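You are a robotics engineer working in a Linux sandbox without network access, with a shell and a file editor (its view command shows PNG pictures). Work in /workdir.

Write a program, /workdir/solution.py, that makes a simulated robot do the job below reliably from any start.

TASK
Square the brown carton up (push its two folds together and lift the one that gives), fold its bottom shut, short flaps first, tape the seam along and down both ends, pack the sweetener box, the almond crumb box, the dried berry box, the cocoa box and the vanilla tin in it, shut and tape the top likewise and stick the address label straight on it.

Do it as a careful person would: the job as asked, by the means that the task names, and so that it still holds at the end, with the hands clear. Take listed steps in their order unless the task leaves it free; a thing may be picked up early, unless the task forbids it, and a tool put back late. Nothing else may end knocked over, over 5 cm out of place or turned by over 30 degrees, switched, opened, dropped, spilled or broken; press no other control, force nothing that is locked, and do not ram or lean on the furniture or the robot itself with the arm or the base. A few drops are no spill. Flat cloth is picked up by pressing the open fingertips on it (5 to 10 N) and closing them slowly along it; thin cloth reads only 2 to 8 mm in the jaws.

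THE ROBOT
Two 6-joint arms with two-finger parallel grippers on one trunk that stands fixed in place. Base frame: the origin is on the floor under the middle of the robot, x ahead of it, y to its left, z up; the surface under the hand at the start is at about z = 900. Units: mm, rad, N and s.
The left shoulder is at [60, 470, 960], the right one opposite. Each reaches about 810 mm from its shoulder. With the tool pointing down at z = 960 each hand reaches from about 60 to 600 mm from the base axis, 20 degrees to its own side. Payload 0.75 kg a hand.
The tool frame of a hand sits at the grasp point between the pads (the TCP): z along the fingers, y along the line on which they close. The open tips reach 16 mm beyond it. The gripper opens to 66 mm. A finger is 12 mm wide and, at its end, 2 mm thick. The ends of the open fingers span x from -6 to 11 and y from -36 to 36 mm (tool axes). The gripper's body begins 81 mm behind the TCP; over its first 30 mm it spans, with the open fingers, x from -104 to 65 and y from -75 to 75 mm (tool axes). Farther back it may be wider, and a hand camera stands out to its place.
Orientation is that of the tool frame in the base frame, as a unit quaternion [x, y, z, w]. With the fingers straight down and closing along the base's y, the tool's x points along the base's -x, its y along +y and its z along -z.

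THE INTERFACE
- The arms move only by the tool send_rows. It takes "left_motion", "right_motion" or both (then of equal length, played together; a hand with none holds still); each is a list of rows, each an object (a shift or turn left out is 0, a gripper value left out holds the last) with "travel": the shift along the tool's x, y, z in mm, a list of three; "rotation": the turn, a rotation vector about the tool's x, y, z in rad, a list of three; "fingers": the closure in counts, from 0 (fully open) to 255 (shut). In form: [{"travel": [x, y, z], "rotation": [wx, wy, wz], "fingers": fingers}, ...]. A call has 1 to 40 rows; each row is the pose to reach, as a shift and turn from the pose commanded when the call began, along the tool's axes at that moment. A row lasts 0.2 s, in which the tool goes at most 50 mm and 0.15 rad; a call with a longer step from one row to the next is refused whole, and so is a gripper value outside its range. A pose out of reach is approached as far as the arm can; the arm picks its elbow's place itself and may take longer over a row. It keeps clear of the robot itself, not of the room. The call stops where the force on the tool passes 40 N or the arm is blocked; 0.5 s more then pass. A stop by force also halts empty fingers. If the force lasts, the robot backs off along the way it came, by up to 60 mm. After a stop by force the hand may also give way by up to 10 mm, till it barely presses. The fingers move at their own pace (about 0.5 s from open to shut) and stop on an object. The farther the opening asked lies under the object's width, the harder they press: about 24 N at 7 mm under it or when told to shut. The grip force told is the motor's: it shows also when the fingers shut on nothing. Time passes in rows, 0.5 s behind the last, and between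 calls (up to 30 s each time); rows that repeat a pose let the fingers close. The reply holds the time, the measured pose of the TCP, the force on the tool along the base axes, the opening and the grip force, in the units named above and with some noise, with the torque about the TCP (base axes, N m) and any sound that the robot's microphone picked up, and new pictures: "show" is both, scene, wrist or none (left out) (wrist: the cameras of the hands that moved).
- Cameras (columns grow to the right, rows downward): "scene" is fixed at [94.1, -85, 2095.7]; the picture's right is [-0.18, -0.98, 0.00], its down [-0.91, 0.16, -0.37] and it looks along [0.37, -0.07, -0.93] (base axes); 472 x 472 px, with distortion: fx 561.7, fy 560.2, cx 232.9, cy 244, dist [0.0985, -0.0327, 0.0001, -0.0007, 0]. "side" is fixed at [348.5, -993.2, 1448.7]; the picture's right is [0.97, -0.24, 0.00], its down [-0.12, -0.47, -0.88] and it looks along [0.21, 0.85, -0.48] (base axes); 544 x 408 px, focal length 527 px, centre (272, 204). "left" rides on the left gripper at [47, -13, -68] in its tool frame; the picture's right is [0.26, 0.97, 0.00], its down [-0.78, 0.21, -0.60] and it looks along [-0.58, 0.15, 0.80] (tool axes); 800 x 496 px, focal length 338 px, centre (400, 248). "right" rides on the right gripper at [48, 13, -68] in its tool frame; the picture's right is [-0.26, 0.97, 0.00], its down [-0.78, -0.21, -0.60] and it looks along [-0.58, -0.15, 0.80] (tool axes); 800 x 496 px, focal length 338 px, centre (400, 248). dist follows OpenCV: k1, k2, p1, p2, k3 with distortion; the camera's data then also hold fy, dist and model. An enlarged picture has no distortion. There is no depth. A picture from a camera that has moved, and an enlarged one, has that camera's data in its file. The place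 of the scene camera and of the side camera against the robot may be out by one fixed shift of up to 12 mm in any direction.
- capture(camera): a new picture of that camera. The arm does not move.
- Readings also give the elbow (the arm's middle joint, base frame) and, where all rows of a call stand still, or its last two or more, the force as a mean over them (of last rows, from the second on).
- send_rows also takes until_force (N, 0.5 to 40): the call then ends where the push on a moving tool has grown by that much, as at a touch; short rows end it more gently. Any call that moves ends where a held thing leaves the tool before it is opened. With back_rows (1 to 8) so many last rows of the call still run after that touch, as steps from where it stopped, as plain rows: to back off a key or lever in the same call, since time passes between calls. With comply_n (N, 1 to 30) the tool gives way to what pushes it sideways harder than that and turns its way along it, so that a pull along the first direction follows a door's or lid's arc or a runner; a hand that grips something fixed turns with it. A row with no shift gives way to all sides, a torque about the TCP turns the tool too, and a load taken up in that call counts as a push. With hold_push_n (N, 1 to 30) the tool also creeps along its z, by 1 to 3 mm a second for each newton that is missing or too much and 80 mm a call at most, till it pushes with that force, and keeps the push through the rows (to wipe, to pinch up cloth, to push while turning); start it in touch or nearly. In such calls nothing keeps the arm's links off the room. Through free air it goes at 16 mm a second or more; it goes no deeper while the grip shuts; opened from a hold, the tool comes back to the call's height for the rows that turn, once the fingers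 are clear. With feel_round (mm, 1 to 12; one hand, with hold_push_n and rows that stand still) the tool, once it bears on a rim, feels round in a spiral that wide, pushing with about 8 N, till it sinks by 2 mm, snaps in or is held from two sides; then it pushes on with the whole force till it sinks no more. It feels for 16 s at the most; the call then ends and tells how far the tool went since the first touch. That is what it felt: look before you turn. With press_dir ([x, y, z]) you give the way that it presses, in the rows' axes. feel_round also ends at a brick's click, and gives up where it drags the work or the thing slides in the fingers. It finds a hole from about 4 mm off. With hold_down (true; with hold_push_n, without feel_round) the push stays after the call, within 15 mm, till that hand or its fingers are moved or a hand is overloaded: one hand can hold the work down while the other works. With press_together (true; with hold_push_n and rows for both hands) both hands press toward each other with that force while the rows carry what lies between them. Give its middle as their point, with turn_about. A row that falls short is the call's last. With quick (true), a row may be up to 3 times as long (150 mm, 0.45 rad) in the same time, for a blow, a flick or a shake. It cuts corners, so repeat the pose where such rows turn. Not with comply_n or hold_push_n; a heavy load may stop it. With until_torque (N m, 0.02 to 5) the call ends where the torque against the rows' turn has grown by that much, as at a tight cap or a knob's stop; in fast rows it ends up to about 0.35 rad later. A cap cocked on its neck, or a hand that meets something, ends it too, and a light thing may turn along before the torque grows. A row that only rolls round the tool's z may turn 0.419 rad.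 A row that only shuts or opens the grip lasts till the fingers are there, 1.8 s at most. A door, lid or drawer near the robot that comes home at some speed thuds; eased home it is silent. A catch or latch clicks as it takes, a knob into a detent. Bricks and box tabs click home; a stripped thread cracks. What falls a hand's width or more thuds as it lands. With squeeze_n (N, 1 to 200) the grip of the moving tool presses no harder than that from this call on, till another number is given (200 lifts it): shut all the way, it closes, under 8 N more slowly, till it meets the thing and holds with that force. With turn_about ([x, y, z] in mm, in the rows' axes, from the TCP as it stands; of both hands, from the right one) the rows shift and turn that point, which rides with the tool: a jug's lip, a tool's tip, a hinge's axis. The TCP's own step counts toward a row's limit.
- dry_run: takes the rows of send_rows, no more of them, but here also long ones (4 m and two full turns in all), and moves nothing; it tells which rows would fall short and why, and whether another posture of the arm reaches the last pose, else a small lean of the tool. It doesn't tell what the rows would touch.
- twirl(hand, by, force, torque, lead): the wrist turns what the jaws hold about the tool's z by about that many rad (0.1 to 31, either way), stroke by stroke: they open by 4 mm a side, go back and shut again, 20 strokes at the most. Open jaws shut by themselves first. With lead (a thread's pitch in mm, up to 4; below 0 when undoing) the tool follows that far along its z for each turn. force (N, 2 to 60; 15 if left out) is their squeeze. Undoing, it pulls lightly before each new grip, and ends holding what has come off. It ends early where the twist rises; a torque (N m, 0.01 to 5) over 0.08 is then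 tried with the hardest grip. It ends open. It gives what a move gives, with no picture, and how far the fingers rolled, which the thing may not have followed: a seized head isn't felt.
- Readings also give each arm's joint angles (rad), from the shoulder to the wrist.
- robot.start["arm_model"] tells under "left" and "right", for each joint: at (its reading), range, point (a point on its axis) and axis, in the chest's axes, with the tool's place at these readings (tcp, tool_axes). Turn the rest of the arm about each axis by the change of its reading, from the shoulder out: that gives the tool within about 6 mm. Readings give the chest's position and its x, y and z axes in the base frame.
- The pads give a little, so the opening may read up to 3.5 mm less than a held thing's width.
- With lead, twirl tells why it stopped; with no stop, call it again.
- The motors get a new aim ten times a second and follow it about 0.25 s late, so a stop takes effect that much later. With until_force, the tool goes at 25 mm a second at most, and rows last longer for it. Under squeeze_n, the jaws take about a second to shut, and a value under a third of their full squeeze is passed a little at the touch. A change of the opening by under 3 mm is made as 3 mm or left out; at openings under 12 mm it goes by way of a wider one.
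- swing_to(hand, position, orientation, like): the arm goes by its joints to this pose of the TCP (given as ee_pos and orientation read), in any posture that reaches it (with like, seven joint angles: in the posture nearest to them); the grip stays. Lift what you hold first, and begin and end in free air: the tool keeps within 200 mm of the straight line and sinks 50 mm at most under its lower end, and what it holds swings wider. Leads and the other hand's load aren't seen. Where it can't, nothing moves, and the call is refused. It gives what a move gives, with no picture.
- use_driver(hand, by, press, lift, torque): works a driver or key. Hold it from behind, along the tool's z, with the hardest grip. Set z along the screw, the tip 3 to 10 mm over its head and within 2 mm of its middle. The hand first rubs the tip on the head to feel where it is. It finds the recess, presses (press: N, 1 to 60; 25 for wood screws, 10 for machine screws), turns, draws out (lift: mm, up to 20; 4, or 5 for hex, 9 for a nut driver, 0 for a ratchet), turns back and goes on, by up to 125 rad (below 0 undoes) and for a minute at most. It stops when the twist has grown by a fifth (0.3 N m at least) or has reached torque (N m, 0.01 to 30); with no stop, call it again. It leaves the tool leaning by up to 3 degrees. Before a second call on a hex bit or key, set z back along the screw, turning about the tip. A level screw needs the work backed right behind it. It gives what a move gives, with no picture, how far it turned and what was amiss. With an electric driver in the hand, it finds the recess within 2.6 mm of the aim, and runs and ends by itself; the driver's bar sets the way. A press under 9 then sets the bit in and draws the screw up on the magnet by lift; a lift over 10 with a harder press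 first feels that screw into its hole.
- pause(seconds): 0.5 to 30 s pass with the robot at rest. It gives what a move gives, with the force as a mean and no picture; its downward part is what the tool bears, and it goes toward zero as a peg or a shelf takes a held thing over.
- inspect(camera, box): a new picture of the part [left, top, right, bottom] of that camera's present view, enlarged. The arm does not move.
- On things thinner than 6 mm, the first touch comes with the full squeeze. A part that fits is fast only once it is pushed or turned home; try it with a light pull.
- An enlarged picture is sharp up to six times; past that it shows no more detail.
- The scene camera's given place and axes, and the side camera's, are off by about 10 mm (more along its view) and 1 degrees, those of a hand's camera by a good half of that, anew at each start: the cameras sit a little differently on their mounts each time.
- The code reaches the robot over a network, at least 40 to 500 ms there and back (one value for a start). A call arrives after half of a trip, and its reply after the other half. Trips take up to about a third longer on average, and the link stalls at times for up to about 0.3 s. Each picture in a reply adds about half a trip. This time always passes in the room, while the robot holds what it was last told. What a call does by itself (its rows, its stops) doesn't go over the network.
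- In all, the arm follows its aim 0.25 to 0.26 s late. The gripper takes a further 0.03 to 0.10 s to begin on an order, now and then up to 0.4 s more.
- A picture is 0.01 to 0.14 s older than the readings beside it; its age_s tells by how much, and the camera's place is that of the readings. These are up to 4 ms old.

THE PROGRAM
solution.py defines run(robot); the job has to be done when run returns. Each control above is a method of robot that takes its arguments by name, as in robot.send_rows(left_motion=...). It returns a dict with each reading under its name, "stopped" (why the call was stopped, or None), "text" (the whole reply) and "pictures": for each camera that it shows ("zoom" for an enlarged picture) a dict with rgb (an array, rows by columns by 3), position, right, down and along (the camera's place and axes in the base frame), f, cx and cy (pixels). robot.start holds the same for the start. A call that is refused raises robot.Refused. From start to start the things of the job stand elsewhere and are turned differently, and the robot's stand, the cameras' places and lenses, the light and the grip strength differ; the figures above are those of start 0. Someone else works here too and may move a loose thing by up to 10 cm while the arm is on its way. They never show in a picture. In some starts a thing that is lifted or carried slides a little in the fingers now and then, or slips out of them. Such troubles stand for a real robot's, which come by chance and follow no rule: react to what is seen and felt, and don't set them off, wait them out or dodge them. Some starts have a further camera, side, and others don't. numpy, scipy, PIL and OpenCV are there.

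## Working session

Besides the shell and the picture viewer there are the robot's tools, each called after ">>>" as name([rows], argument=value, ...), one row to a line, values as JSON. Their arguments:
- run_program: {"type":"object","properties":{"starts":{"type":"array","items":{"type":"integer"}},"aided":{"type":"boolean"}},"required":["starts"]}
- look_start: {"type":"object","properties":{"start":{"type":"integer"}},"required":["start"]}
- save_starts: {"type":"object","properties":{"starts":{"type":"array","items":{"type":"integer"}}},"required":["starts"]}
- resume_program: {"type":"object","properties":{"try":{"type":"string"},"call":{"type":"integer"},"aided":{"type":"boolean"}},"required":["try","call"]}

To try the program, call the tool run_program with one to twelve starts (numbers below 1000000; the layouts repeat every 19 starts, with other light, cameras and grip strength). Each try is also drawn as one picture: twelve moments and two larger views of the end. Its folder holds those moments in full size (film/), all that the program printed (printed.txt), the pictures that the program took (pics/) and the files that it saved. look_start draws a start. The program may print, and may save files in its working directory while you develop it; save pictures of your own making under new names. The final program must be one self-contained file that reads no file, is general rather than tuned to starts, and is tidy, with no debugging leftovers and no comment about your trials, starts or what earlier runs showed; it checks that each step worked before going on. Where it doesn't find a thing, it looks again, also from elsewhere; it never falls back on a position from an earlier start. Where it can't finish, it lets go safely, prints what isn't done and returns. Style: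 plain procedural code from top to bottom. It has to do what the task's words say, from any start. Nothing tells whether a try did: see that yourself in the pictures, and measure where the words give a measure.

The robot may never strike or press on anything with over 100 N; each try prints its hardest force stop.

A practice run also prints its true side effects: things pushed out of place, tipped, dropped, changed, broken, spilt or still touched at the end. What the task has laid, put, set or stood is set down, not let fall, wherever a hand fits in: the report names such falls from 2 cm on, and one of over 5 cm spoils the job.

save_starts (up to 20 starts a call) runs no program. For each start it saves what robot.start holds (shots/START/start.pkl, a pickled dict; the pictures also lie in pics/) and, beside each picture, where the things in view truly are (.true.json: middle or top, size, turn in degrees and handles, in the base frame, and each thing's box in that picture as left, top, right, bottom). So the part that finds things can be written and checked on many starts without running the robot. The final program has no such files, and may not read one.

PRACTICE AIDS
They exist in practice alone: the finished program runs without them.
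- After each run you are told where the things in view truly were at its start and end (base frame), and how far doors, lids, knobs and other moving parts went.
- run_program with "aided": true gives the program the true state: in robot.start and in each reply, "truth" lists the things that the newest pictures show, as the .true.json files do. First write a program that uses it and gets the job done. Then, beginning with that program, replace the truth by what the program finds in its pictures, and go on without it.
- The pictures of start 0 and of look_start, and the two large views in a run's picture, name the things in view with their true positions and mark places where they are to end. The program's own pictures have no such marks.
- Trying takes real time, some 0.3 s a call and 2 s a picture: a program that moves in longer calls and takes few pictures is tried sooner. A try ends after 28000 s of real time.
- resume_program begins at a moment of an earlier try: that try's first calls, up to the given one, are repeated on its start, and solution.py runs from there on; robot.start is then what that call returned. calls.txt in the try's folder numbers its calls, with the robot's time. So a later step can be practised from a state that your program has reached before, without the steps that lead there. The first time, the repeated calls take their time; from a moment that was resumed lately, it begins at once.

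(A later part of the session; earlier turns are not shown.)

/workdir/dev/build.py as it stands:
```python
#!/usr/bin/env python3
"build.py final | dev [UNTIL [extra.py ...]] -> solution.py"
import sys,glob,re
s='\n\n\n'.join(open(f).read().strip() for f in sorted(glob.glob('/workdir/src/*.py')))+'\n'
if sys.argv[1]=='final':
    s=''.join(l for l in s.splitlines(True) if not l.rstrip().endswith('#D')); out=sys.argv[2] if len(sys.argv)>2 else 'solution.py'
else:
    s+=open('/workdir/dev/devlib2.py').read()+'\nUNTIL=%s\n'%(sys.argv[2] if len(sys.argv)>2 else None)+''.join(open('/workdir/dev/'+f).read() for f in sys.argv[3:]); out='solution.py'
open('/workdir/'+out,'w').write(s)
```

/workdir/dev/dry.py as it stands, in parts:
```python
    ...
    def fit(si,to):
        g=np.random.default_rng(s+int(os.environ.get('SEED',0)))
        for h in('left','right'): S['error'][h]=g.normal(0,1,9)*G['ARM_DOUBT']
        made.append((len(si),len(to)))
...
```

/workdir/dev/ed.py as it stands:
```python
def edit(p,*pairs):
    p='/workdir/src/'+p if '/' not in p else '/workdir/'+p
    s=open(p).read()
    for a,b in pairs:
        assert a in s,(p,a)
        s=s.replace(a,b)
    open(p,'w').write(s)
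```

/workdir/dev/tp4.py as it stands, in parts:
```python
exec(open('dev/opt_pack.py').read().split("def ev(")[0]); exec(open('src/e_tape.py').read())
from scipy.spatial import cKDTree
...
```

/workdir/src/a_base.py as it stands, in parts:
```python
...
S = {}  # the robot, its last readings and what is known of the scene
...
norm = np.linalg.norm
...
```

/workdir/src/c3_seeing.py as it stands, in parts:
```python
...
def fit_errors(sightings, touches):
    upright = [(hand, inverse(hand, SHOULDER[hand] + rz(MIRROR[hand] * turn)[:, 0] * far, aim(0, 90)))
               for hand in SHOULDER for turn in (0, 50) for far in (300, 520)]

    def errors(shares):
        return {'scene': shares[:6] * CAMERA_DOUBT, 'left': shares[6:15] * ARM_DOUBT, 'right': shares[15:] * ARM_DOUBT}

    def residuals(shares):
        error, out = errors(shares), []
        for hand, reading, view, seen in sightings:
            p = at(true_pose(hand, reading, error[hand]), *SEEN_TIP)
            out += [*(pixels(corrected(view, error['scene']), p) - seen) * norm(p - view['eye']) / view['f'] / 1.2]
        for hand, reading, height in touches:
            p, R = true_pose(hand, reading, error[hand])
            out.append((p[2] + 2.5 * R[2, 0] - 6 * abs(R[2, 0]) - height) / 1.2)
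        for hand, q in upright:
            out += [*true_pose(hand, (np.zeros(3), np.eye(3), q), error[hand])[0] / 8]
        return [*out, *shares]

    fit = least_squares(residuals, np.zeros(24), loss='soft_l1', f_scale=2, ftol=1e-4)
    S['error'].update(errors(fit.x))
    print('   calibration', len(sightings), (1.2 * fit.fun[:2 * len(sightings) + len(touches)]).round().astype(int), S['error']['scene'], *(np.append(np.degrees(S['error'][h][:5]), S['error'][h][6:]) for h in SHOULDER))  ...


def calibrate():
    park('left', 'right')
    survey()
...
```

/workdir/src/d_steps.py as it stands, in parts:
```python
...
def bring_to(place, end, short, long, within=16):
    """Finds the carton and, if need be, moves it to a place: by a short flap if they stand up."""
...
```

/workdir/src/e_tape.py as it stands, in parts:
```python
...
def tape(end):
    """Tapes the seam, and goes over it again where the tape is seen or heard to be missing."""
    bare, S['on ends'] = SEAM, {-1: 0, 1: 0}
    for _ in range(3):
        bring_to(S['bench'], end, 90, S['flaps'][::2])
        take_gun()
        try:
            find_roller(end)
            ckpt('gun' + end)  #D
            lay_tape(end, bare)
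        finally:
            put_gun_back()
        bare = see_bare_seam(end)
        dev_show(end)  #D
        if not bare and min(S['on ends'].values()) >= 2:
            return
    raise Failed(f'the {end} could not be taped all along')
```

```bash
cd /workdir; cat > /tmp/e.py <<'E'
exec(open('dev/ed.py').read())
edit('c3_seeing.py',("""    fit = least_squares(residuals, np.zeros(24), loss='soft_l1', f_scale=2, ftol=1e-4)
    S['error'].update(errors(fit.x))
""","""    fit = least_squares(residuals, np.zeros(24), loss='soft_l1', f_scale=2, ftol=1e-4)
    misses = norm(fit.fun[:2 * len(sightings)].reshape(-1, 2), axis=1)
    if misses.max() > 7 and len(sightings) > 10:
        del sightings[misses.argmax()]
        return fit_errors(sightings, touches)
    S['error'].update(errors(fit.x))
"""))
edit('e_tape.py',("""    for _ in range(3):
        bring_to(S['bench'], end, 90, S['flaps'][::2])
""","""    for _ in range(3):
        if _ == 2 and not S.get('dry'): return print('! TAPE INCOMPLETE', end, bare, S['on ends'])  #D
        bring_to(S['bench'], end, 90, S['flaps'][::2])
"""))
edit('z_run.py',("""        try:
            step()
""","""        if S['read'].get('t', 0) > 2000 and not S.get('dry'): return print('! OUT OF TIME')  #D
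        try:
            step()
"""))
E
python3 /tmp/e.py; python3 dev/build.py dev; SEED=3 timeout 250 python3 dev/dry.py 0 6 2>&1 | tail -8
```

```text
0 [(16, 2)] 528 calls 1743s ok touch_spot/lboard=-3 lift_off/lboard=1 touch_spot/rtable=4 crease_short_f/rlean=10 roll/Gleft40=18 roll/Gleft60=10 roll/Gleft80=11 roll/Gleft100=18 roll/Gleft120=21 roll/Gleft140=21 withdraw_gun/rlean=21 withdraw_gun/Gleft120=21 splay_long_fla/llean=11 pick/lalmon=8 relay/llean=11 pick/rlean=10 peel_label/lfeeder=7
6 [(16, 2)] 538 calls 1766s ok touch_spot/lboard=-3 lift_off/lboard=1 touch_spot/rtable=4 roll/Gleft40=18 roll/Gleft60=10 roll/Gleft80=11 roll/Gleft100=18 roll/Gleft120=22 withdraw_gun/rlean=17 withdraw_gun/Gleft120=21 relay/llean=10 pick/rlean=8 peel_label/lfeeder=7
```

>>> run_program(starts=[38,39,40,41,42,43,44,45,46,48,50,51], aided=true)

```text
start 38: the program ran to its end; ended at 2024 s after 972 calls; force stops 0; side effects: none; picture: runs/090_start38/film.png
truly, at the start (base frame, mm): brown carton middle [514.0, -238.0, 902.0], turned -83.0 degrees; sweetener box middle [610.0, 70.0, 932.0], turned -90.0 degrees; brown carton inside top [473.0, -243.0, 976.0], turned -83.0 degrees; almond crumb box middle [610.0, -10.0, 932.0], turned -90.0 degrees; dried berry box middle [435.0, 125.0, 931.0], turned -90.0 degrees; cocoa box middle [435.0, 215.0, 931.0], turned -90.0 degrees; vanilla tin middle [450.0, 30.0, 934.0], turned -90.0 degrees; address label middle [571.0, 200.0, 989.0], turned -90.0 degrees; brown carton left bottom flap middle [430.0, -216.0, 908.0], turned to 0.0 degrees (shut 90.0, open 0.0); brown carton front bottom flap middle [430.0, -248.0, 902.0], turned to 0.0 degrees (shut 90.0, open 0.0); brown carton left wall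 middle [511.0, -206.0, 908.0], turned to 2.0 degrees (shut 90.0, open 0.0); brown carton back bottom flap middle [447.0, -392.0, 911.0], turned to 0.0 degrees (shut 90.0, open 0.0); brown carton left top flap middle [591.0, -197.0, 908.0], turned to 0.0 degrees (shut 90.0, open 0.0); pastry board middle [520.0, 115.0, 907.0], turned -90.0 degrees; brown carton front top flap middle [599.0, -228.0, 902.0], turned to 0.0 degrees (shut 90.0, open 0.0); brown carton right bottom flap middle [455.0, -424.0, 904.0], turned to -0.0 degrees (shut 90.0, open 0.0)
truly, at the end (base frame, mm): brown carton middle [504.0, -136.0, 950.0], turned -47.0 degrees; sweetener box middle [511.0, -198.0, 925.0], turned -139.0 degrees; brown carton inside top [450.0, -187.0, 908.0], turned -47.0 degrees; almond crumb box middle [444.0, -139.0, 925.0], turned 40.0 degrees; dried berry box middle [469.0, -251.0, 924.0], turned -134.0 degrees; cocoa box middle [384.0, -162.0, 924.0], turned 38.0 degrees; vanilla tin middle [491.0, -79.0, 920.0], turned 137.0 degrees; address label middle [571.0, 201.0, 989.0], turned -90.0 degrees; brown carton back wall middle [396.0, -238.0, 950.0], turned to 90.1 degrees (shut 90.0, open 0.0); red tape gun middle [541.0, -570.0, 929.0], turned 2.0 degrees; brown carton back top flap middle [423.0, -213.0, 998.0], turned to 89.9 degrees (shut 90.0, open 0.0)
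truly, parts that move: brown carton left bottom flap turns from 90 (shut) to 0 (open) degrees: 0 at the start, -1 to 149.9 on the way, 89.7 at the end; brown carton front bottom flap turns from 90 (shut) to 0 (open) degrees: 0 at the start, -2.2 to 90.5 on the way, 90 at the end; brown carton left wall turns from 90 (shut) to 0 (open) degrees: 2 at the start, 2 to 135 on the way, 89.9 at the end; brown carton back bottom flap turns from 90 (shut) to 0 (open) degrees: 0 at the start, -34.3 to 90.4 on the way, 90 at the end; brown carton left top flap turns from 90 (shut) to 0 (open) degrees: 0 at the start, -2.5 to 124.3 on the way, 89.7 at the end; brown carton front top flap turns from 90 (shut) to 0 (open) degrees: 0 at the start, -55.5 to 90.3 on the way, 89.9 at the end; brown carton right bottom flap turns from 90 (shut) to 0 (open) degrees: -0 at the start, -0 to 150.2 on the way, 89.7 at the end; top baking drawer slides from 0 (shut) to 380 (open) mm: 0 at the start, 0 to 0 on the way, 0 at the end
  STOP 158 stopped in row 8 (right hand): the held thing left the tool; the commanded pose is now the measured one
  STOP 187 stopped in row 8 (right hand): the held thing left the tool; the commanded pose is now the measured one
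  STOP 214 stopped in row 8 (right hand): the held thing left the tool; the commanded pose is now the measured one
! TAPE INCOMPLETE bottom [] {-1: 2, 1: 0}
  STOP 609 stopped in row 8 (right hand): the held thing left the tool; the commanded pose is now the measured one
  STOP 783 stopped in row 6 (right hand): the held thing left the tool; the commanded pose is now the measured one
  STOP 902 stopped in row 5 (right hand): the held thing left the tool; the commanded pose is now the measured one
! OUT OF TIME

start 39: the program ran to its end; ended at 569 s after 210 calls; force stops 0; side effects: none; picture: runs/090_start39/film.png
truly, at the start (base frame, mm): brown carton middle [464.0, -244.0, 902.0], turned -109.0 degrees; sweetener box middle [560.0, 20.0, 932.0], turned -90.0 degrees; brown carton inside top [424.0, -230.0, 976.0], turned -109.0 degrees; almond crumb box middle [560.0, -60.0, 932.0], turned -90.0 degrees; dried berry box middle [385.0, 75.0, 931.0], turned -90.0 degrees; cocoa box middle [385.0, 165.0, 931.0], turned -90.0 degrees; vanilla tin middle [400.0, -20.0, 934.0], turned -90.0 degrees; address label middle [521.0, 150.0, 989.0], turned -90.0 degrees; brown carton left bottom flap middle [398.0, -187.0, 908.0], turned to 0.0 degrees (shut 90.0, open 0.0); brown carton front bottom flap middle [383.0, -216.0, 902.0], turned to 0.0 degrees (shut 90.0, open 0.0); brown carton back bottom flap middle [336.0, -353.0, 911.0], turned to 0.0 degrees (shut 90.0, open 0.0); brown carton left wall middle [474.0, -213.0, 908.0], turned to 2.0 degrees (shut 90.0, open 0.0); brown carton right bottom flap middle [329.0, -385.0, 904.0], turned to -0.0 degrees (shut 90.0, open 0.0); brown carton back wall middle [416.0, -381.0, 911.0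], turned to 178.0 degrees (shut 90.0, open 0.0); brown carton right wall middle [405.0, -412.0, 904.0], turned to 2.0 degrees (shut 90.0, open 0.0); brown carton left top flap middle [551.0, -240.0, 908.0], turned to 0.0 degrees (shut 90.0, open 0.0)
truly, at the end (base frame, mm): brown carton middle [311.0, -267.0, 1021.0], turned -58.0 degrees; sweetener box middle [560.0, 20.0, 932.0], turned -90.0 degrees; brown carton inside top [374.0, -228.0, 1064.0], turned -58.0 degrees; almond crumb box middle [560.0, -60.0, 932.0], turned -90.0 degrees; dried berry box middle [385.0, 75.0, 931.0], turned -90.0 degrees; cocoa box middle [385.0, 165.0, 931.0], turned -90.0 degrees; vanilla tin middle [400.0, -20.0, 934.0], turned -90.0 degrees; address label middle [521.0, 150.0, 989.0], turned -90.0 degrees; brown carton front bottom flap middle [336.0, -252.0, 1093.0], turned to 51.7 degrees (shut 90.0, open 0.0); brown carton right bottom flap middle [413.0, -288.0, 1066.0], turned to 89.6 degrees (shut 90.0, open 0.0); brown carton right wall middle [431.0, -320.0, 1021.0], turned to 88.4 degrees (shut 90.0, open 0.0); red tape gun middle [464.0, -630.0, 929.0], turned 4.0 degrees; brown carton front top flap middle [311.0, -267.0, 936.0], turned to 0.4 degrees (shut 90.0, open 0.0); brown carton right top flap middle [431.0, -320.0, 940.0], turned to 0.7 degrees (shut 90.0, open 0.0); brown carton left bottom flap middle [338.0, -170.0, 1067.0], turned to 88.1 degrees (shut 90.0, open 0.0); brown carton back bottom flap middle [421.0, -203.0, 1100.0], turned to 36.0 degrees (shut 90.0, open 0.0)
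truly, parts that move: brown carton left bottom flap turns from 90 (shut) to 0 (open) degrees: 0 at the start, 0 to 145.2 on the way, 88.1 at the end; brown carton front bottom flap turns from 90 (shut) to 0 (open) degrees: 0 at the start, -1.9 to 90.3 on the way, 51.7 at the end; brown carton back bottom flap turns from 90 (shut) to 0 (open) degrees: 0 at the start, -28.4 to 73.7 on the way, 36 at the end; brown carton left wall turns from 90 (shut) to 0 (open) degrees: 2 at the start, 2 to 135 on the way, 88.4 at the end; brown carton right bottom flap turns from 90 (shut) to 0 (open) degrees: -0 at the start, -0.7 to 150.5 on the way, 89.6 at the end; brown carton back wall turns from 90 (shut) to 0 (open) degrees: 178 at the start, 45 to 178 on the way, 91.6 at the end; brown carton right wall turns from 90 (shut) to 0 (open) degrees: 2 at the start, 2 to 90.6 on the way, 88.4 at the end; brown carton left top flap turns from 90 (shut) to 0 (open) degrees: 0 at the start, -0.6 to 1.3 on the way, 1.3 at the end
  STOP 144 stopped in row 8 (right hand): the held thing left the tool; the commanded pose is now the measured one
FAILED fold the bottom shut a long flap would not fold ['fold_bottom', 'fold_long_flap', 'require']

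start 40: the program ran to its end; ended at 562 s after 217 calls; force stops 0; side effects: none; picture: runs/090_start40/film.png
truly, at the start (base frame, mm): brown carton middle [493.0, -273.0, 902.0], turned -87.0 degrees; sweetener box middle [560.0, 20.0, 932.0], turned -90.0 degrees; brown carton inside top [451.0, -274.0, 976.0], turned -87.0 degrees; almond crumb box middle [560.0, -60.0, 932.0], turned -90.0 degrees; dried berry box middle [385.0, 75.0, 931.0], turned -90.0 degrees; cocoa box middle [385.0, 165.0, 931.0], turned -90.0 degrees; vanilla tin middle [400.0, -20.0, 934.0], turned -90.0 degrees; address label middle [521.0, 150.0, 989.0], turned -90.0 degrees; brown carton left bottom flap middle [410.0, -244.0, 908.0], turned to 0.0 degrees (shut 90.0, open 0.0); brown carton front bottom flap middle [408.0, -276.0, 902.0], turned to 0.0 degrees (shut 90.0, open 0.0); brown carton left wall middle [491.0, -240.0, 908.0], turned to 2.0 degrees (shut 90.0, open 0.0); beater middle [656.0, 659.0, 1045.0], turned 1.0 degrees; back left ring key middle [644.0, 459.0, 903.0], slid to -0.0 (shut 0.0, open 2.0); front left ring key middle [644.0, 485.0, 903.0], slid to -0.0 (shut 0.0, open 2.0); front right ring key middle [644.0, 433.0, 903.0], slid to -0.0 (shut 0.0, open 2.0); back right ring key middle [644.0, 407.0, 903.0], slid to -0.0 (shut 0.0, open 2.0)
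truly, at the end (base frame, mm): brown carton middle [353.0, -272.0, 1021.0], turned -55.0 degrees; sweetener box middle [561.0, 22.0, 932.0], turned -90.0 degrees; brown carton inside top [414.0, -229.0, 1064.0], turned -55.0 degrees; almond crumb box middle [562.0, -58.0, 932.0], turned -90.0 degrees; dried berry box middle [386.0, 76.0, 931.0], turned -90.0 degrees; cocoa box middle [385.0, 166.0, 931.0], turned -90.0 degrees; vanilla tin middle [402.0, -19.0, 934.0], turned -90.0 degrees; address label middle [521.0, 152.0, 989.0], turned -90.0 degrees; brown carton front bottom flap middle [376.0, -255.0, 1093.0], turned to 50.1 degrees (shut 90.0, open 0.0); red tape gun middle [456.0, -642.0, 929.0], turned 1.0 degrees; brown carton right bottom flap middle [456.0, -287.0, 1066.0], turned to 89.0 degrees (shut 90.0, open 0.0); brown carton right wall middle [477.0, -317.0, 1021.0], turned to 88.6 degrees (shut 90.0, open 0.0); brown carton front top flap middle [353.0, -272.0, 936.0], turned to -0.0 degrees (shut 90.0, open 0.0); brown carton right top flap middle [476.0, -317.0, 940.0], turned to 0.3 degrees (shut 90.0, open 0.0); brown carton left bottom flap middle [373.0, -174.0, 1066.0], turned to 89.3 degrees (shut 90.0, open 0.0); brown carton back bottom flap middle [456.0, -203.0, 1097.0], turned to 42.7 degrees (shut 90.0, open 0.0)
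truly, parts that move: brown carton left bottom flap turns from 90 (shut) to 0 (open) degrees: 0 at the start, -1 to 149 on the way, 89.3 at the end; brown carton front bottom flap turns from 90 (shut) to 0 (open) degrees: 0 at the start, -7.2 to 90.3 on the way, 50.1 at the end; brown carton left wall turns from 90 (shut) to 0 (open) degrees: 2 at the start, 2 to 135 on the way, 88.6 at the end; back left ring key slides from 0 (shut) to 2 (open) mm: -0 at the start, -0 to -0 on the way, -0 at the end; front left ring key slides from 0 (shut) to 2 (open) mm: -0 at the start, -0 to -0 on the way, -0 at the end; front right ring key slides from 0 (shut) to 2 (open) mm: -0 at the start, -0 to -0 on the way, -0 at the end; back right ring key slides from 0 (shut) to 2 (open) mm: -0 at the start, -0 to -0 on the way, -0 at the end; brown carton right bottom flap turns from 90 (shut) to 0 (open) degrees: -0 at the start, -0.5 to 149.4 on the way, 89 at the end
  STOP 151 stopped in row 8 (right hand): the held thing left the tool; the commanded pose is now the measured one
  STOP 167 stopped in row 8 (right hand): the held thing left the tool; the commanded pose is now the measured one
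FAILED fold the bottom shut a long flap would not fold ['fold_bottom', 'fold_long_flap', 'require']

start 41: the program ran to its end; ended at 2068 s after 981 calls; force stops 0; side effects: none; picture: runs/090_start41/film.png
truly, at the start (base frame, mm): brown carton middle [523.0, -230.0, 902.0], turned -78.0 degrees; sweetener box middle [610.0, 70.0, 932.0], turned -90.0 degrees; brown carton inside top [482.0, -238.0, 976.0], turned -78.0 degrees; almond crumb box middle [610.0, -10.0, 932.0], turned -90.0 degrees; dried berry box middle [435.0, 125.0, 931.0], turned -90.0 degrees; cocoa box middle [435.0, 215.0, 931.0], turned -90.0 degrees; vanilla tin middle [450.0, 30.0, 934.0], turned -90.0 degrees; address label middle [571.0, 200.0, 989.0], turned -90.0 degrees; brown carton left bottom flap middle [437.0, -214.0, 908.0], turned to 0.0 degrees (shut 90.0, open 0.0); brown carton front bottom flap middle [439.0, -247.0, 902.0], turned to 0.0 degrees (shut 90.0, open 0.0); brown carton left wall middle [516.0, -198.0, 908.0], turned to 2.0 degrees (shut 90.0, open 0.0); brown carton left top flap middle [596.0, -181.0, 908.0], turned to 0.0 degrees (shut 90.0, open 0.0); brown carton back bottom flap middle [468.0, -389.0, 911.0], turned to 0.0 degrees (shut 90.0, open 0.0); pastry board middle [520.0, 115.0, 907.0], turned -90.0 degrees; brown carton front top flap middle [606.0, -213.0, 902.0], turned to 0.0 degrees (shut 90.0, open 0.0); brown carton right bottom flap middle [479.0, -420.0, 904.0], turned to -0.0 degrees (shut 90.0, open 0.0)
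truly, at the end (base frame, mm): brown carton middle [492.0, -128.0, 950.0], turned -52.0 degrees; sweetener box middle [492.0, -191.0, 925.0], turned -143.0 degrees; brown carton inside top [433.0, -174.0, 908.0], turned -52.0 degrees; almond crumb box middle [426.0, -113.0, 925.0], turned 38.0 degrees; dried berry box middle [450.0, -241.0, 924.0], turned 38.0 degrees; cocoa box middle [365.0, -143.0, 924.0], turned 40.0 degrees; vanilla tin middle [408.0, -188.0, 924.0], turned 7.0 degrees; address label middle [571.0, 201.0, 989.0], turned -90.0 degrees; red tape gun middle [512.0, -579.0, 929.0], turned -2.0 degrees; brown carton back wall middle [376.0, -221.0, 950.0], turned to 90.6 degrees (shut 90.0, open 0.0)
truly, parts that move: brown carton left bottom flap turns from 90 (shut) to 0 (open) degrees: 0 at the start, 0 to 148.4 on the way, 89.7 at the end; brown carton front bottom flap turns from 90 (shut) to 0 (open) degrees: 0 at the start, -0.6 to 90.9 on the way, 90 at the end; brown carton left wall turns from 90 (shut) to 0 (open) degrees: 2 at the start, 2 to 135 on the way, 89.4 at the end; brown carton left top flap turns from 90 (shut) to 0 (open) degrees: 0 at the start, -1.5 to 124.9 on the way, 89.9 at the end; brown carton back bottom flap turns from 90 (shut) to 0 (open) degrees: 0 at the start, -29.7 to 91.3 on the way, 90 at the end; brown carton front top flap turns from 90 (shut) to 0 (open) degrees: 0 at the start, -47.6 to 90.3 on the way, 90.2 at the end; brown carton right bottom flap turns from 90 (shut) to 0 (open) degrees: -0 at the start, -0 to 150.2 on the way, 89.7 at the end; brown carton back wall turns from 90 (shut) to 0 (open) degrees: 178 at the start, 45 to 178 on the way, 90.6 at the end
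  STOP 180 stopped in row 8 (right hand): the held thing left the tool; the commanded pose is now the measured one
  STOP 196 stopped in row 8 (right hand): the held thing left the tool; the commanded pose is now the measured one
! OUT OF TIME

start 42: the program ran to its end; ended at 1783 s after 858 calls; force stops 0; side effects: none; picture: runs/090_start42/film.png
truly, at the start (base frame, mm): brown carton middle [504.0, -224.0, 902.0], turned -106.0 degrees; sweetener box middle [610.0, 70.0, 932.0], turned -90.0 degrees; brown carton inside top [464.0, -212.0, 976.0], turned -106.0 degrees; almond crumb box middle [610.0, -10.0, 932.0], turned -90.0 degrees; dried berry box middle [435.0, 125.0, 931.0], turned -90.0 degrees; cocoa box middle [435.0, 215.0, 931.0], turned -90.0 degrees; vanilla tin middle [450.0, 30.0, 934.0], turned -90.0 degrees; address label middle [571.0, 200.0, 989.0], turned -90.0 degrees; brown carton front bottom flap middle [422.0, -200.0, 902.0], turned to 0.0 degrees (shut 90.0, open 0.0); brown carton left bottom flap middle [435.0, -170.0, 908.0], turned to 0.0 degrees (shut 90.0, open 0.0); brown carton back bottom flap middle [382.0, -340.0, 911.0], turned to 0.0 degrees (shut 90.0, open 0.0); brown carton right bottom flap middle [377.0, -372.0, 904.0], turned to -0.0 degrees (shut 90.0, open 0.0); brown carton left wall middle [513.0, -192.0, 908.0], turned to 2.0 degrees (shut 90.0, open 0.0); brown carton back wall middle [464.0, -363.0, 911.0], turned to 178.0 degrees (shut 90.0, open 0.0); brown carton right wall middle [455.0, -395.0, 904.0], turned to 2.0 degrees (shut 90.0, open 0.0); brown carton left top flap middle [591.0, -215.0, 908.0], turned to 0.0 degrees (shut 90.0, open 0.0)
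truly, at the end (base frame, mm): brown carton middle [494.0, -130.0, 950.0], turned -51.0 degrees; sweetener box middle [501.0, -192.0, 925.0], turned -146.0 degrees; brown carton inside top [437.0, -178.0, 908.0], turned -51.0 degrees; almond crumb box middle [430.0, -123.0, 925.0], turned 37.0 degrees; dried berry box middle [451.0, -243.0, 924.0], turned -144.0 degrees; cocoa box middle [370.0, -150.0, 924.0], turned 36.0 degrees; vanilla tin middle [416.0, -192.0, 923.0], turned 52.0 degrees; address label middle [430.0, -167.0, 1000.0], turned -141.0 degrees; red tape gun middle [519.0, -565.0, 929.0], turned -1.0 degrees; brown carton back wall middle [379.0, -225.0, 950.0], turned to 90.1 degrees (shut 90.0, open 0.0); brown carton back top flap middle [408.0, -201.0, 998.0], turned to 89.9 degrees (shut 90.0, open 0.0)
truly, parts that move: brown carton front bottom flap turns from 90 (shut) to 0 (open) degrees: 0 at the start, -3.4 to 90.4 on the way, 90 at the end; brown carton left bottom flap turns from 90 (shut) to 0 (open) degrees: 0 at the start, -1.1 to 147.6 on the way, 89.7 at the end; brown carton back bottom flap turns from 90 (shut) to 0 (open) degrees: 0 at the start, -28.8 to 90.3 on the way, 90 at the end; brown carton right bottom flap turns from 90 (shut) to 0 (open) degrees: -0 at the start, -0 to 151.3 on the way, 89.7 at the end; brown carton left wall turns from 90 (shut) to 0 (open) degrees: 2 at the start, 2 to 135 on the way, 89.9 at the end; brown carton back wall turns from 90 (shut) to 0 (open) degrees: 178 at the start, 45 to 178 on the way, 90.1 at the end; brown carton right wall turns from 90 (shut) to 0 (open) degrees: 2 at the start, 2 to 90.4 on the way, 89.9 at the end; brown carton left top flap turns from 90 (shut) to 0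 (open) degrees: 0 at the start, -2.4 to 126.6 on the way, 89.7 at the end
  STOP 160 stopped in row 8 (right hand): the held thing left the tool; the commanded pose is now the measured one
  STOP 176 stopped in row 8 (right hand): the held thing left the tool; the commanded pose is now the measured one
The carton is packed, taped and labelled.

start 43: the program ran to its end; ended at 1563 s after 733 calls; force stops 0; side effects: none; picture: runs/090_start43/film.png
truly, at the start (base frame, mm): brown carton middle [482.0, -299.0, 902.0], turned -89.0 degrees; sweetener box middle [560.0, 20.0, 932.0], turned -90.0 degrees; brown carton inside top [440.0, -300.0, 976.0], turned -89.0 degrees; almond crumb box middle [560.0, -60.0, 932.0], turned -90.0 degrees; dried berry box middle [385.0, 75.0, 931.0], turned -90.0 degrees; cocoa box middle [385.0, 165.0, 931.0], turned -90.0 degrees; vanilla tin middle [400.0, -20.0, 934.0], turned -90.0 degrees; address label middle [521.0, 150.0, 989.0], turned -90.0 degrees; brown carton left bottom flap middle [401.0, -267.0, 908.0], turned to 0.0 degrees (shut 90.0, open 0.0); brown carton front bottom flap middle [397.0, -300.0, 902.0], turned to 0.0 degrees (shut 90.0, open 0.0); brown carton left wall middle [482.0, -266.0, 908.0], turned to 2.0 degrees (shut 90.0, open 0.0); brown carton back bottom flap middle [399.0, -445.0, 911.0], turned to 0.0 degrees (shut 90.0, open 0.0); brown carton left top flap middle [563.0, -265.0, 908.0], turned to 0.0 degrees (shut 90.0, open 0.0); brown carton front top flap middle [567.0, -298.0, 902.0], turned to 0.0 degrees (shut 90.0, open 0.0); brown carton back wall middle [485.0, -444.0, 911.0], turned to 178.0 degrees (shut 90.0, open 0.0); pastry board middle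 [470.0, 65.0, 907.0], turned -90.0 degrees
truly, at the end (base frame, mm): brown carton middle [503.0, -188.0, 950.0], turned -62.0 degrees; sweetener box middle [496.0, -246.0, 925.0], turned -158.0 degrees; brown carton inside top [437.0, -222.0, 908.0], turned -62.0 degrees; almond crumb box middle [441.0, -161.0, 925.0], turned 26.0 degrees; dried berry box middle [440.0, -286.0, 924.0], turned -156.0 degrees; cocoa box middle [377.0, -175.0, 924.0], turned 24.0 degrees; vanilla tin middle [405.0, -232.0, 923.0], turned -24.0 degrees; address label middle [522.0, 153.0, 989.0], turned -89.0 degrees; red tape gun middle [454.0, -664.0, 929.0], turned -2.0 degrees; brown carton back top flap middle [395.0, -245.0, 1024.0], turned to 44.9 degrees (shut 90.0, open 0.0); brown carton back wall middle [371.0, -257.0, 950.0], turned to 90.1 degrees (shut 90.0, open 0.0); brown carton right top flap middle [470.0, -284.0, 996.0], turned to 86.4 degrees (shut 90.0, open 0.0); brown carton right wall middle [487.0, -317.0, 950.0], turned to 89.9 degrees (shut 90.0, open 0.0)
truly, parts that move: brown carton left bottom flap turns from 90 (shut) to 0 (open) degrees: 0 at the start, 0 to 150.3 on the way, 89.7 at the end; brown carton front bottom flap turns from 90 (shut) to 0 (open) degrees: 0 at the start, -1.9 to 90.4 on the way, 90 at the end; brown carton left wall turns from 90 (shut) to 0 (open) degrees: 2 at the start, 2 to 135 on the way, 89.9 at the end; brown carton back bottom flap turns from 90 (shut) to 0 (open) degrees: 0 at the start, -26.3 to 90.4 on the way, 90 at the end; brown carton left top flap turns from 90 (shut) to 0 (open) degrees: 0 at the start, -1.1 to 130.2 on the way, 86.3 at the end; brown carton front top flap turns from 90 (shut) to 0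 (open) degrees: 0 at the start, -60.5 to 75.5 on the way, 31.6 at the end; brown carton back wall turns from 90 (shut) to 0 (open) degrees: 178 at the start, 45 to 178 on the way, 90.1 at the end; kitchen scale tare button slides from 0 (shut) to 2 (open) mm: -0 at the start, -0 to -0 on the way, -0 at the end
  STOP 156 stopped in row 8 (right hand): the held thing left the tool; the commanded pose is now the measured one
  STOP 172 stopped in row 8 (right hand): the held thing left the tool; the commanded pose is now the measured one
  STOP 396 stopped in row 5 (right hand): the held thing left the tool; the commanded pose is now the measured one
FAILED fold the top shut a long flap would not fold ['fold_top', 'fold_long_flap', 'require']

start 44: the program ran to its end; ended at 2048 s after 989 calls; force stops 0; side effects: none; picture: runs/090_start44/film.png
truly, at the start (base frame, mm): brown carton middle [412.0, -75.0, 902.0], turned -95.0 degrees; sweetener box middle [560.0, 220.0, 932.0], turned -90.0 degrees; brown carton inside top [370.0, -71.0, 976.0], turned -95.0 degrees; almond crumb box middle [560.0, 140.0, 932.0], turned -90.0 degrees; dried berry box middle [385.0, 275.0, 931.0], turned -90.0 degrees; cocoa box middle [385.0, 365.0, 931.0], turned -90.0 degrees; vanilla tin middle [400.0, 180.0, 934.0], turned -90.0 degrees; address label middle [521.0, 350.0, 989.0], turned -90.0 degrees; brown carton left bottom flap middle [334.0, -35.0, 908.0], turned to 0.0 degrees (shut 90.0, open 0.0); brown carton front bottom flap middle [328.0, -68.0, 902.0], turned to 0.0 degrees (shut 90.0, open 0.0); brown carton left wall middle [415.0, -43.0, 908.0], turned to 2.0 degrees (shut 90.0, open 0.0); brown carton back bottom flap middle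 [315.0, -212.0, 911.0], turned to 0.0 degrees (shut 90.0, open 0.0); pastry board middle [470.0, 265.0, 907.0], turned -90.0 degrees; brown carton right bottom flap middle [316.0, -245.0, 904.0], turned to -0.0 degrees (shut 90.0, open 0.0); brown carton back wall middle [400.0, -219.0, 911.0], turned to 178.0 degrees (shut 90.0, open 0.0); label feeder middle [547.0, 350.0, 951.0], turned -90.0 degrees
truly, at the end (base frame, mm): brown carton middle [440.0, -121.0, 950.0], turned -50.0 degrees; sweetener box middle [446.0, -186.0, 925.0], turned -140.0 degrees; brown carton inside top [383.0, -169.0, 908.0], turned -50.0 degrees; almond crumb box middle [378.0, -116.0, 925.0], turned 41.0 degrees; dried berry box middle [401.0, -234.0, 924.0], turned -144.0 degrees; cocoa box middle [320.0, -145.0, 924.0], turned 38.0 degrees; vanilla tin middle [364.0, -189.0, 923.0], turned 93.0 degrees; address label middle [521.0, 350.0, 989.0], turned -90.0 degrees; red tape gun middle [483.0, -491.0, 929.0], turned -27.0 degrees; brown carton back wall middle [327.0, -217.0, 950.0], turned to 90.4 degrees (shut 90.0, open 0.0); brown carton back top flap middle [355.0, -193.0, 998.0], turned to 90.1 degrees (shut 90.0, open 0.0); brown carton right top flap middle [429.0, -223.0, 994.0], turned to 90.0 degrees (shut 90.0, open 0.0)
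truly, parts that move: brown carton left bottom flap turns from 90 (shut) to 0 (open) degrees: 0 at the start, -0.8 to 143.6 on the way, 89.7 at the end; brown carton front bottom flap turns from 90 (shut) to 0 (open) degrees: 0 at the start, -3.4 to 90.4 on the way, 90 at the end; brown carton left wall turns from 90 (shut) to 0 (open) degrees: 2 at the start, 2 to 135 on the way, 89.6 at the end; brown carton back bottom flap turns from 90 (shut) to 0 (open) degrees: 0 at the start, -29.7 to 90.4 on the way, 90 at the end; brown carton right bottom flap turns from 90 (shut) to 0 (open) degrees: -0 at the start, -0 to 151.2 on the way, 89.7 at the end; brown carton back wall turns from 90 (shut) to 0 (open) degrees: 178 at the start, 45 to 178 on the way, 90.4 at the end; brown carton left top flap turns from 90 (shut) to 0 (open) degrees: 0 at the start, -0.8 to 129.1 on the way, 90 at the end; brown carton front top flap turns from 90 (shut) to 0 (open) degrees: 0 at the start, -45.9 to 90.4 on the way, 90.3 at the end
  STOP 163 stopped in row 8 (right hand): the held thing left the tool; the commanded pose is now the measured one
! TAPE INCOMPLETE bottom [] {-1: 2, 1: 0}
  STOP 716 stopped in row 6 (left hand): the held thing left the tool; the commanded pose is now the measured one
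  STOP 896 stopped in row 5 (right hand): the held thing left the tool; the commanded pose is now the measured one
  STOP 911 stopped in row 5 (right hand): the held thing left the tool; the commanded pose is now the measured one
! OUT OF TIME

start 45: the program ran to its end; ended at 637 s after 250 calls; force stops 0; side effects: none; picture: runs/090_start45/film.png
truly, at the start (base frame, mm): brown carton middle [412.0, -304.0, 902.0], turned -60.0 degrees; sweetener box middle [560.0, 20.0, 932.0], turned -90.0 degrees; brown carton inside top [375.0, -325.0, 976.0], turned -60.0 degrees; almond crumb box middle [560.0, -60.0, 932.0], turned -90.0 degrees; dried berry box middle [385.0, 75.0, 931.0], turned -90.0 degrees; cocoa box middle [385.0, 165.0, 931.0], turned -90.0 degrees; vanilla tin middle [400.0, -20.0, 934.0], turned -90.0 degrees; address label middle [521.0, 150.0, 989.0], turned -90.0 degrees; brown carton left bottom flap middle [325.0, -316.0, 908.0], turned to 0.0 degrees (shut 90.0, open 0.0); brown carton left wall middle [395.0, -276.0, 908.0], turned to 2.0 degrees (shut 90.0, open 0.0); brown carton front bottom flap middle [338.0, -346.0, 902.0], turned to 0.0 degrees (shut 90.0, open 0.0); brown carton left top flap middle [466.0, -236.0, 908.0], turned to 0.0 degrees (shut 90.0, open 0.0); brown carton front top flap middle [485.0, -262.0, 902.0], turned to 0.0 degrees (shut 90.0, open 0.0); brown carton back bottom flap middle [409.0, -472.0, 911.0], turned to 0.0 degrees (shut 90.0, open 0.0); brown carton back wall middle [483.0, -430.0, 911.0], turned to 178.0 degrees (shut 90.0, open 0.0); beater middle [656.0, 659.0, 1045.0], turned 1.0 degrees
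truly, at the end (base frame, mm): brown carton middle [396.0, -270.0, 1021.0], turned -47.0 degrees; sweetener box middle [560.0, 20.0, 932.0], turned -90.0 degrees; brown carton inside top [450.0, -219.0, 1064.0], turned -47.0 degrees; almond crumb box middle [560.0, -60.0, 932.0], turned -90.0 degrees; dried berry box middle [385.0, 75.0, 931.0], turned -90.0 degrees; cocoa box middle [385.0, 165.0, 931.0], turned -90.0 degrees; vanilla tin middle [400.0, -20.0, 934.0], turned -90.0 degrees; address label middle [521.0, 150.0, 989.0], turned -90.0 degrees; brown carton front bottom flap middle [417.0, -250.0, 1092.0], turned to 52.0 degrees (shut 90.0, open 0.0); red tape gun middle [469.0, -619.0, 929.0], turned 4.0 degrees; brown carton front top flap middle [396.0, -269.0, 936.0], turned to 0.6 degrees (shut 90.0, open 0.0); brown carton right bottom flap middle [500.0, -271.0, 1068.0], turned to 86.9 degrees (shut 90.0, open 0.0); brown carton right wall middle [525.0, -298.0, 1021.0], turned to 88.0 degrees (shut 90.0, open 0.0); brown carton left bottom flap middle [403.0, -170.0, 1067.0], turned to 88.5 degrees (shut 90.0, open 0.0)
truly, parts that move: brown carton left bottom flap turns from 90 (shut) to 0 (open) degrees: 0 at the start, -0.8 to 141.7 on the way, 88.5 at the end; brown carton left wall turns from 90 (shut) to 0 (open) degrees: 2 at the start, 2 to 135 on the way, 88 at the end; brown carton front bottom flap turns from 90 (shut) to 0 (open) degrees: 0 at the start, -2.3 to 90.3 on the way, 52 at the end; brown carton left top flap turns from 90 (shut) to 0 (open) degrees: 0 at the start, -0.5 to 2.1 on the way, 1.4 at the end; brown carton front top flap turns from 90 (shut) to 0 (open) degrees: 0 at the start, -0.3 to 4.8 on the way, 0.6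 at the end; brown carton back bottom flap turns from 90 (shut) to 0 (open) degrees: 0 at the start, -26.4 to 35.2 on the way, 21 at the end; brown carton back wall turns from 90 (shut) to 0 (open) degrees: 178 at the start, 45 to 178 on the way, 92 at the end; brown carton right bottom flap turns from 90 (shut) to 0 (open) degrees: -0 at the start, -0.1 to 147.1 on the way, 86.9 at the end
  STOP 184 stopped in row 8 (right hand): the held thing left the tool; the commanded pose is now the measured one
FAILED fold the bottom shut a long flap would not fold ['fold_bottom', 'fold_long_flap', 'require']

start 46: the program ran to its end; ended at 1974 s after 802 calls; force stops 0; side effects: none; picture: runs/090_start46/film.png
truly, at the start (base frame, mm): brown carton middle [494.0, -268.0, 902.0], turned -84.0 degrees; sweetener box middle [530.0, 5.0, 932.0], turned -91.0 degrees; brown carton inside top [452.0, -273.0, 976.0], turned -84.0 degrees; almond crumb box middle [529.0, -75.0, 932.0], turned -91.0 degrees; dried berry box middle [356.0, 62.0, 931.0], turned -91.0 degrees; cocoa box middle [357.0, 152.0, 931.0], turned -91.0 degrees; vanilla tin middle [370.0, -33.0, 934.0], turned -91.0 degrees; address label middle [493.0, 135.0, 989.0], turned -91.0 degrees; brown carton left bottom flap middle [410.0, -244.0, 908.0], turned to 0.0 degrees (shut 90.0, open 0.0); brown carton front bottom flap middle [409.0, -277.0, 902.0], turned to 0.0 degrees (shut 90.0, open 0.0); brown carton left wall middle [491.0, -236.0, 908.0], turned to 2.0 degrees (shut 90.0, open 0.0); brown carton back bottom flap middle [424.0, -421.0, 911.0], turned to 0.0 degrees (shut 90.0, open 0.0); brown carton right bottom flap middle [432.0, -453.0, 904.0], turned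 to -0.0 degrees (shut 90.0, open 0.0); brown carton back wall middle [509.0, -412.0, 911.0], turned to 178.0 degrees (shut 90.0, open 0.0); beater middle [656.0, 659.0, 1045.0], turned 1.0 degrees; back left ring key middle [644.0, 459.0, 903.0], slid to -0.0 (shut 0.0, open 2.0)
truly, at the end (base frame, mm): brown carton middle [479.0, -202.0, 950.0], turned -60.0 degrees; sweetener box middle [471.0, -266.0, 925.0], turned -154.0 degrees; brown carton inside top [414.0, -239.0, 908.0], turned -60.0 degrees; almond crumb box middle [419.0, -180.0, 925.0], turned 30.0 degrees; dried berry box middle [418.0, -306.0, 924.0], turned -151.0 degrees; cocoa box middle [357.0, -199.0, 924.0], turned 32.0 degrees; vanilla tin middle [393.0, -252.0, 924.0], turned -18.0 degrees; address label middle [493.0, 135.0, 989.0], turned -91.0 degrees; brown carton back top flap middle [374.0, -261.0, 1021.0], turned to 50.7 degrees (shut 90.0, open 0.0); red tape gun middle [464.0, -630.0, 929.0], turned 1.0 degrees; brown carton back wall middle [350.0, -275.0, 950.0], turned to 89.9 degrees (shut 90.0, open 0.0); brown carton right top flap middle [449.0, -299.0, 996.0], turned to 86.8 degrees (shut 90.0, open 0.0); brown carton right wall middle [467.0, -332.0, 950.0], turned to 90.1 degrees (shut 90.0, open 0.0); brown carton back bottom flap middle [382.0, -257.0, 902.0], turned to 90.0 degrees (shut 90.0, open 0.0); brown carton right bottom flap middle [449.0, -299.0, 906.0], turned to 90.0 degrees (shut 90.0, open 0.0)
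truly, parts that move: brown carton left bottom flap turns from 90 (shut) to 0 (open) degrees: 0 at the start, -0.6 to 150.2 on the way, 90 at the end; brown carton front bottom flap turns from 90 (shut) to 0 (open) degrees: 0 at the start, -2 to 91.1 on the way, 90.3 at the end; brown carton left wall turns from 90 (shut) to 0 (open) degrees: 2 at the start, 2 to 135 on the way, 90.1 at the end; brown carton back bottom flap turns from 90 (shut) to 0 (open) degrees: 0 at the start, -29.7 to 91 on the way, 90 at the end; brown carton right bottom flap turns from 90 (shut) to 0 (open) degrees: -0 at the start, -0 to 149.9 on the way, 90 at the end; brown carton back wall turns from 90 (shut) to 0 (open) degrees: 178 at the start, 45 to 178 on the way, 89.9 at the end; back left ring key slides from 0 (shut) to 2 (open) mm: -0 at the start, -0 to -0 on the way, -0 at the end; brown carton left top flap turns from 90 (shut) to 0 (open) degrees: 0 at the start, -1 to 131.4 on the way, 87 at the end
  STOP 186 stopped in row 8 (right hand): the held thing left the tool; the commanded pose is now the measured one
! TAPE INCOMPLETE bottom [] {-1: 4, 1: 0}
FAILED fold the top shut a long flap would not fold ['fold_top', 'fold_long_flap', 'require']

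start 48: the program ran to its end; ended at 853 s after 353 calls; force stops 0; side effects: none; picture: runs/090_start48/film.png
truly, at the start (base frame, mm): brown carton middle [417.0, -149.0, 902.0], turned -79.0 degrees; sweetener box middle [560.0, 120.0, 932.0], turned -90.0 degrees; brown carton inside top [376.0, -157.0, 976.0], turned -79.0 degrees; almond crumb box middle [560.0, 40.0, 932.0], turned -90.0 degrees; dried berry box middle [385.0, 175.0, 931.0], turned -90.0 degrees; cocoa box middle [385.0, 265.0, 931.0], turned -90.0 degrees; vanilla tin middle [400.0, 80.0, 934.0], turned -90.0 degrees; address label middle [521.0, 250.0, 989.0], turned -90.0 degrees; brown carton left bottom flap middle [331.0, -132.0, 908.0], turned to 0.0 degrees (shut 90.0, open 0.0); brown carton front bottom flap middle [334.0, -165.0, 902.0], turned to 0.0 degrees (shut 90.0, open 0.0); brown carton left wall middle [411.0, -117.0, 908.0], turned to 2.0 degrees (shut 90.0, open 0.0); brown carton back bottom flap middle [362.0, -307.0, 911.0], turned to 0.0 degrees (shut 90.0, open 0.0); brown carton left top flap middle [491.0, -101.0, 908.0], turned to 0.0 degrees (shut 90.0, open 0.0); brown carton front top flap middle [501.0, -132.0, 902.0], turned to 0.0 degrees (shut 90.0, open 0.0); brown carton right bottom flap middle [372.0, -338.0, 904.0], turned to -0.0 degrees (shut 90.0, open 0.0); brown carton back wall middle [446.0, -291.0, 911.0], turned to 178.0 degrees (shut 90.0, open 0.0)
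truly, at the end (base frame, mm): brown carton middle [334.0, -218.0, 1021.0], turned -47.0 degrees; sweetener box middle [560.0, 120.0, 932.0], turned -90.0 degrees; brown carton inside top [388.0, -167.0, 1064.0], turned -47.0 degrees; almond crumb box middle [560.0, 40.0, 932.0], turned -90.0 degrees; dried berry box middle [385.0, 175.0, 931.0], turned -90.0 degrees; cocoa box middle [385.0, 265.0, 931.0], turned -90.0 degrees; vanilla tin middle [400.0, 80.0, 934.0], turned -90.0 degrees; address label middle [521.0, 250.0, 989.0], turned -90.0 degrees; red tape gun middle [472.0, -416.0, 949.0], turned 44.0 degrees; brown carton front bottom flap middle [361.0, -193.0, 1069.0], turned to 90.3 degrees (shut 90.0, open 0.0); brown carton right bottom flap middle [437.0, -219.0, 1064.0], turned to 91.9 degrees (shut 90.0, open 0.0); brown carton front top flap middle [334.0, -218.0, 936.0], turned to -0.1 degrees (shut 90.0, open 0.0); brown carton right wall middle [462.0, -246.0, 1021.0], turned to 89.0 degrees (shut 90.0, open 0.0)
truly, parts that move: brown carton left bottom flap turns from 90 (shut) to 0 (open) degrees: 0 at the start, -0.3 to 148.5 on the way, 91.4 at the end; brown carton front bottom flap turns from 90 (shut) to 0 (open) degrees: 0 at the start, -2.5 to 90.9 on the way, 90.3 at the end; brown carton left wall turns from 90 (shut) to 0 (open) degrees: 2 at the start, 2 to 135 on the way, 89 at the end; brown carton back bottom flap turns from 90 (shut) to 0 (open) degrees: 0 at the start, -31.5 to 90.7 on the way, 90.4 at the end; brown carton left top flap turns from 90 (shut) to 0 (open) degrees: 0 at the start, -0.3 to 0 on the way, -0.2 at the end; brown carton front top flap turns from 90 (shut) to 0 (open) degrees: 0 at the start, -1.2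 to 5.7 on the way, -0.1 at the end; brown carton right bottom flap turns from 90 (shut) to 0 (open) degrees: -0 at the start, -1.3 to 160.8 on the way, 91.9 at the end; brown carton back wall turns from 90 (shut) to 0 (open) degrees: 178 at the start, 45 to 178 on the way, 91 at the end
  STOP 147 stopped in row 8 (right hand): the held thing left the tool; the commanded pose is now the measured one
  STOP 163 stopped in row 8 (right hand): the held thing left the tool; the commanded pose is now the measured one
FAILED tape the bottom the right hand cannot reach [ 436. -521. 1125.] ['<lambda>', 'tape', 'put_gun_back', 'swing', 'joint_path']

start 50: the program ran to its end; ended at 1353 s after 689 calls; force stops 0; side effects: none; picture: runs/090_start50/film.png
truly, at the start (base frame, mm): brown carton middle [458.0, -230.0, 902.0], turned -77.0 degrees; sweetener box middle [560.0, 120.0, 932.0], turned -90.0 degrees; brown carton inside top [417.0, -239.0, 976.0], turned -77.0 degrees; almond crumb box middle [560.0, 40.0, 932.0], turned -90.0 degrees; dried berry box middle [385.0, 175.0, 931.0], turned -90.0 degrees; cocoa box middle [385.0, 265.0, 931.0], turned -90.0 degrees; vanilla tin middle [400.0, 80.0, 934.0], turned -90.0 degrees; address label middle [521.0, 250.0, 989.0], turned -90.0 degrees; brown carton left bottom flap middle [372.0, -216.0, 908.0], turned to 0.0 degrees (shut 90.0, open 0.0); brown carton front bottom flap middle [375.0, -249.0, 902.0], turned to 0.0 degrees (shut 90.0, open 0.0); brown carton left wall middle [451.0, -198.0, 908.0], turned to 2.0 degrees (shut 90.0, open 0.0); brown carton left top flap middle [530.0, -180.0, 908.0], turned to 0.0 degrees (shut 90.0, open 0.0); brown carton front top flap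 middle [541.0, -211.0, 902.0], turned to 0.0 degrees (shut 90.0, open 0.0); brown carton back bottom flap middle [408.0, -390.0, 911.0], turned to 0.0 degrees (shut 90.0, open 0.0); brown carton back wall middle [491.0, -371.0, 911.0], turned to 178.0 degrees (shut 90.0, open 0.0); brown carton right bottom flap middle [419.0, -421.0, 904.0], turned to -0.0 degrees (shut 90.0, open 0.0)
truly, at the end (base frame, mm): brown carton middle [436.0, -122.0, 950.0], turned -44.0 degrees; sweetener box middle [442.0, -186.0, 925.0], turned -136.0 degrees; brown carton inside top [385.0, -176.0, 908.0], turned -44.0 degrees; almond crumb box middle [374.0, -120.0, 925.0], turned 46.0 degrees; dried berry box middle [403.0, -243.0, 924.0], turned -133.0 degrees; cocoa box middle [316.0, -159.0, 924.0], turned 48.0 degrees; vanilla tin middle [358.0, -197.0, 924.0], turned -12.0 degrees; address label middle [521.0, 250.0, 989.0], turned -90.0 degrees; brown carton back top flap middle [317.0, -241.0, 1029.0], turned to -32.7 degrees (shut 90.0, open 0.0); red tape gun middle [458.0, -555.0, 929.0], turned -1.0 degrees; brown carton back wall middle [330.0, -227.0, 950.0], turned to 88.7 degrees (shut 90.0, open 0.0); brown carton right top flap middle [435.0, -223.0, 1001.0], turned to 78.8 degrees (shut 90.0, open 0.0)
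truly, parts that move: brown carton left bottom flap turns from 90 (shut) to 0 (open) degrees: 0 at the start, -0.9 to 149.7 on the way, 89.7 at the end; brown carton front bottom flap turns from 90 (shut) to 0 (open) degrees: 0 at the start, -1.1 to 90.3 on the way, 89.9 at the end; brown carton left wall turns from 90 (shut) to 0 (open) degrees: 2 at the start, 2 to 135 on the way, 91.3 at the end; brown carton left top flap turns from 90 (shut) to 0 (open) degrees: 0 at the start, -0.9 to 131.3 on the way, 78.6 at the end; brown carton front top flap turns from 90 (shut) to 0 (open) degrees: 0 at the start, -57.7 to 3.5 on the way, -24.5 at the end; brown carton back bottom flap turns from 90 (shut) to 0 (open) degrees: 0 at the start, -29 to 90.5 on the way, 89.9 at the end; brown carton back wall turns from 90 (shut) to 0 (open) degrees: 178 at the start, 45 to 178 on the way, 88.7 at the end; brown carton right bottom flap turns from 90 (shut) to 0 (open) degrees: -0 at the start, -0.1 to 147.3 on the way, 89.7 at the end
FAILED fold the top shut a pose was out of reach ['fold_top', 'trap_short_flaps', 'move', 'play']

start 51: the program ran to its end; ended at 1802 s after 825 calls; force stops 0; side effects: none; picture: runs/090_start51/film.png
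truly, at the start (base frame, mm): brown carton middle [475.0, -295.0, 902.0], turned -90.0 degrees; sweetener box middle [560.0, 20.0, 932.0], turned -90.0 degrees; brown carton inside top [432.0, -295.0, 976.0], turned -90.0 degrees; almond crumb box middle [560.0, -60.0, 932.0], turned -90.0 degrees; dried berry box middle [385.0, 75.0, 931.0], turned -90.0 degrees; cocoa box middle [385.0, 165.0, 931.0], turned -90.0 degrees; vanilla tin middle [400.0, -20.0, 934.0], turned -90.0 degrees; address label middle [521.0, 150.0, 989.0], turned -90.0 degrees; brown carton left bottom flap middle [393.0, -262.0, 908.0], turned to 0.0 degrees (shut 90.0, open 0.0); brown carton front bottom flap middle [389.0, -295.0, 902.0], turned to 0.0 degrees (shut 90.0, open 0.0); brown carton left wall middle [475.0, -262.0, 908.0], turned to 2.0 degrees (shut 90.0, open 0.0); beater middle [656.0, 659.0, 1045.0], turned 1.0 degrees; brown carton left top flap middle [556.0, -262.0, 908.0], turned to 0.0 degrees (shut 90.0, open 0.0); brown carton back bottom flap middle [389.0, -440.0, 911.0], turned to 0.0 degrees (shut 90.0, open 0.0); brown carton front top flap middle [560.0, -295.0, 902.0], turned to 0.0 degrees (shut 90.0, open 0.0); pastry board middle [470.0, 65.0, 907.0], turned -90.0 degrees
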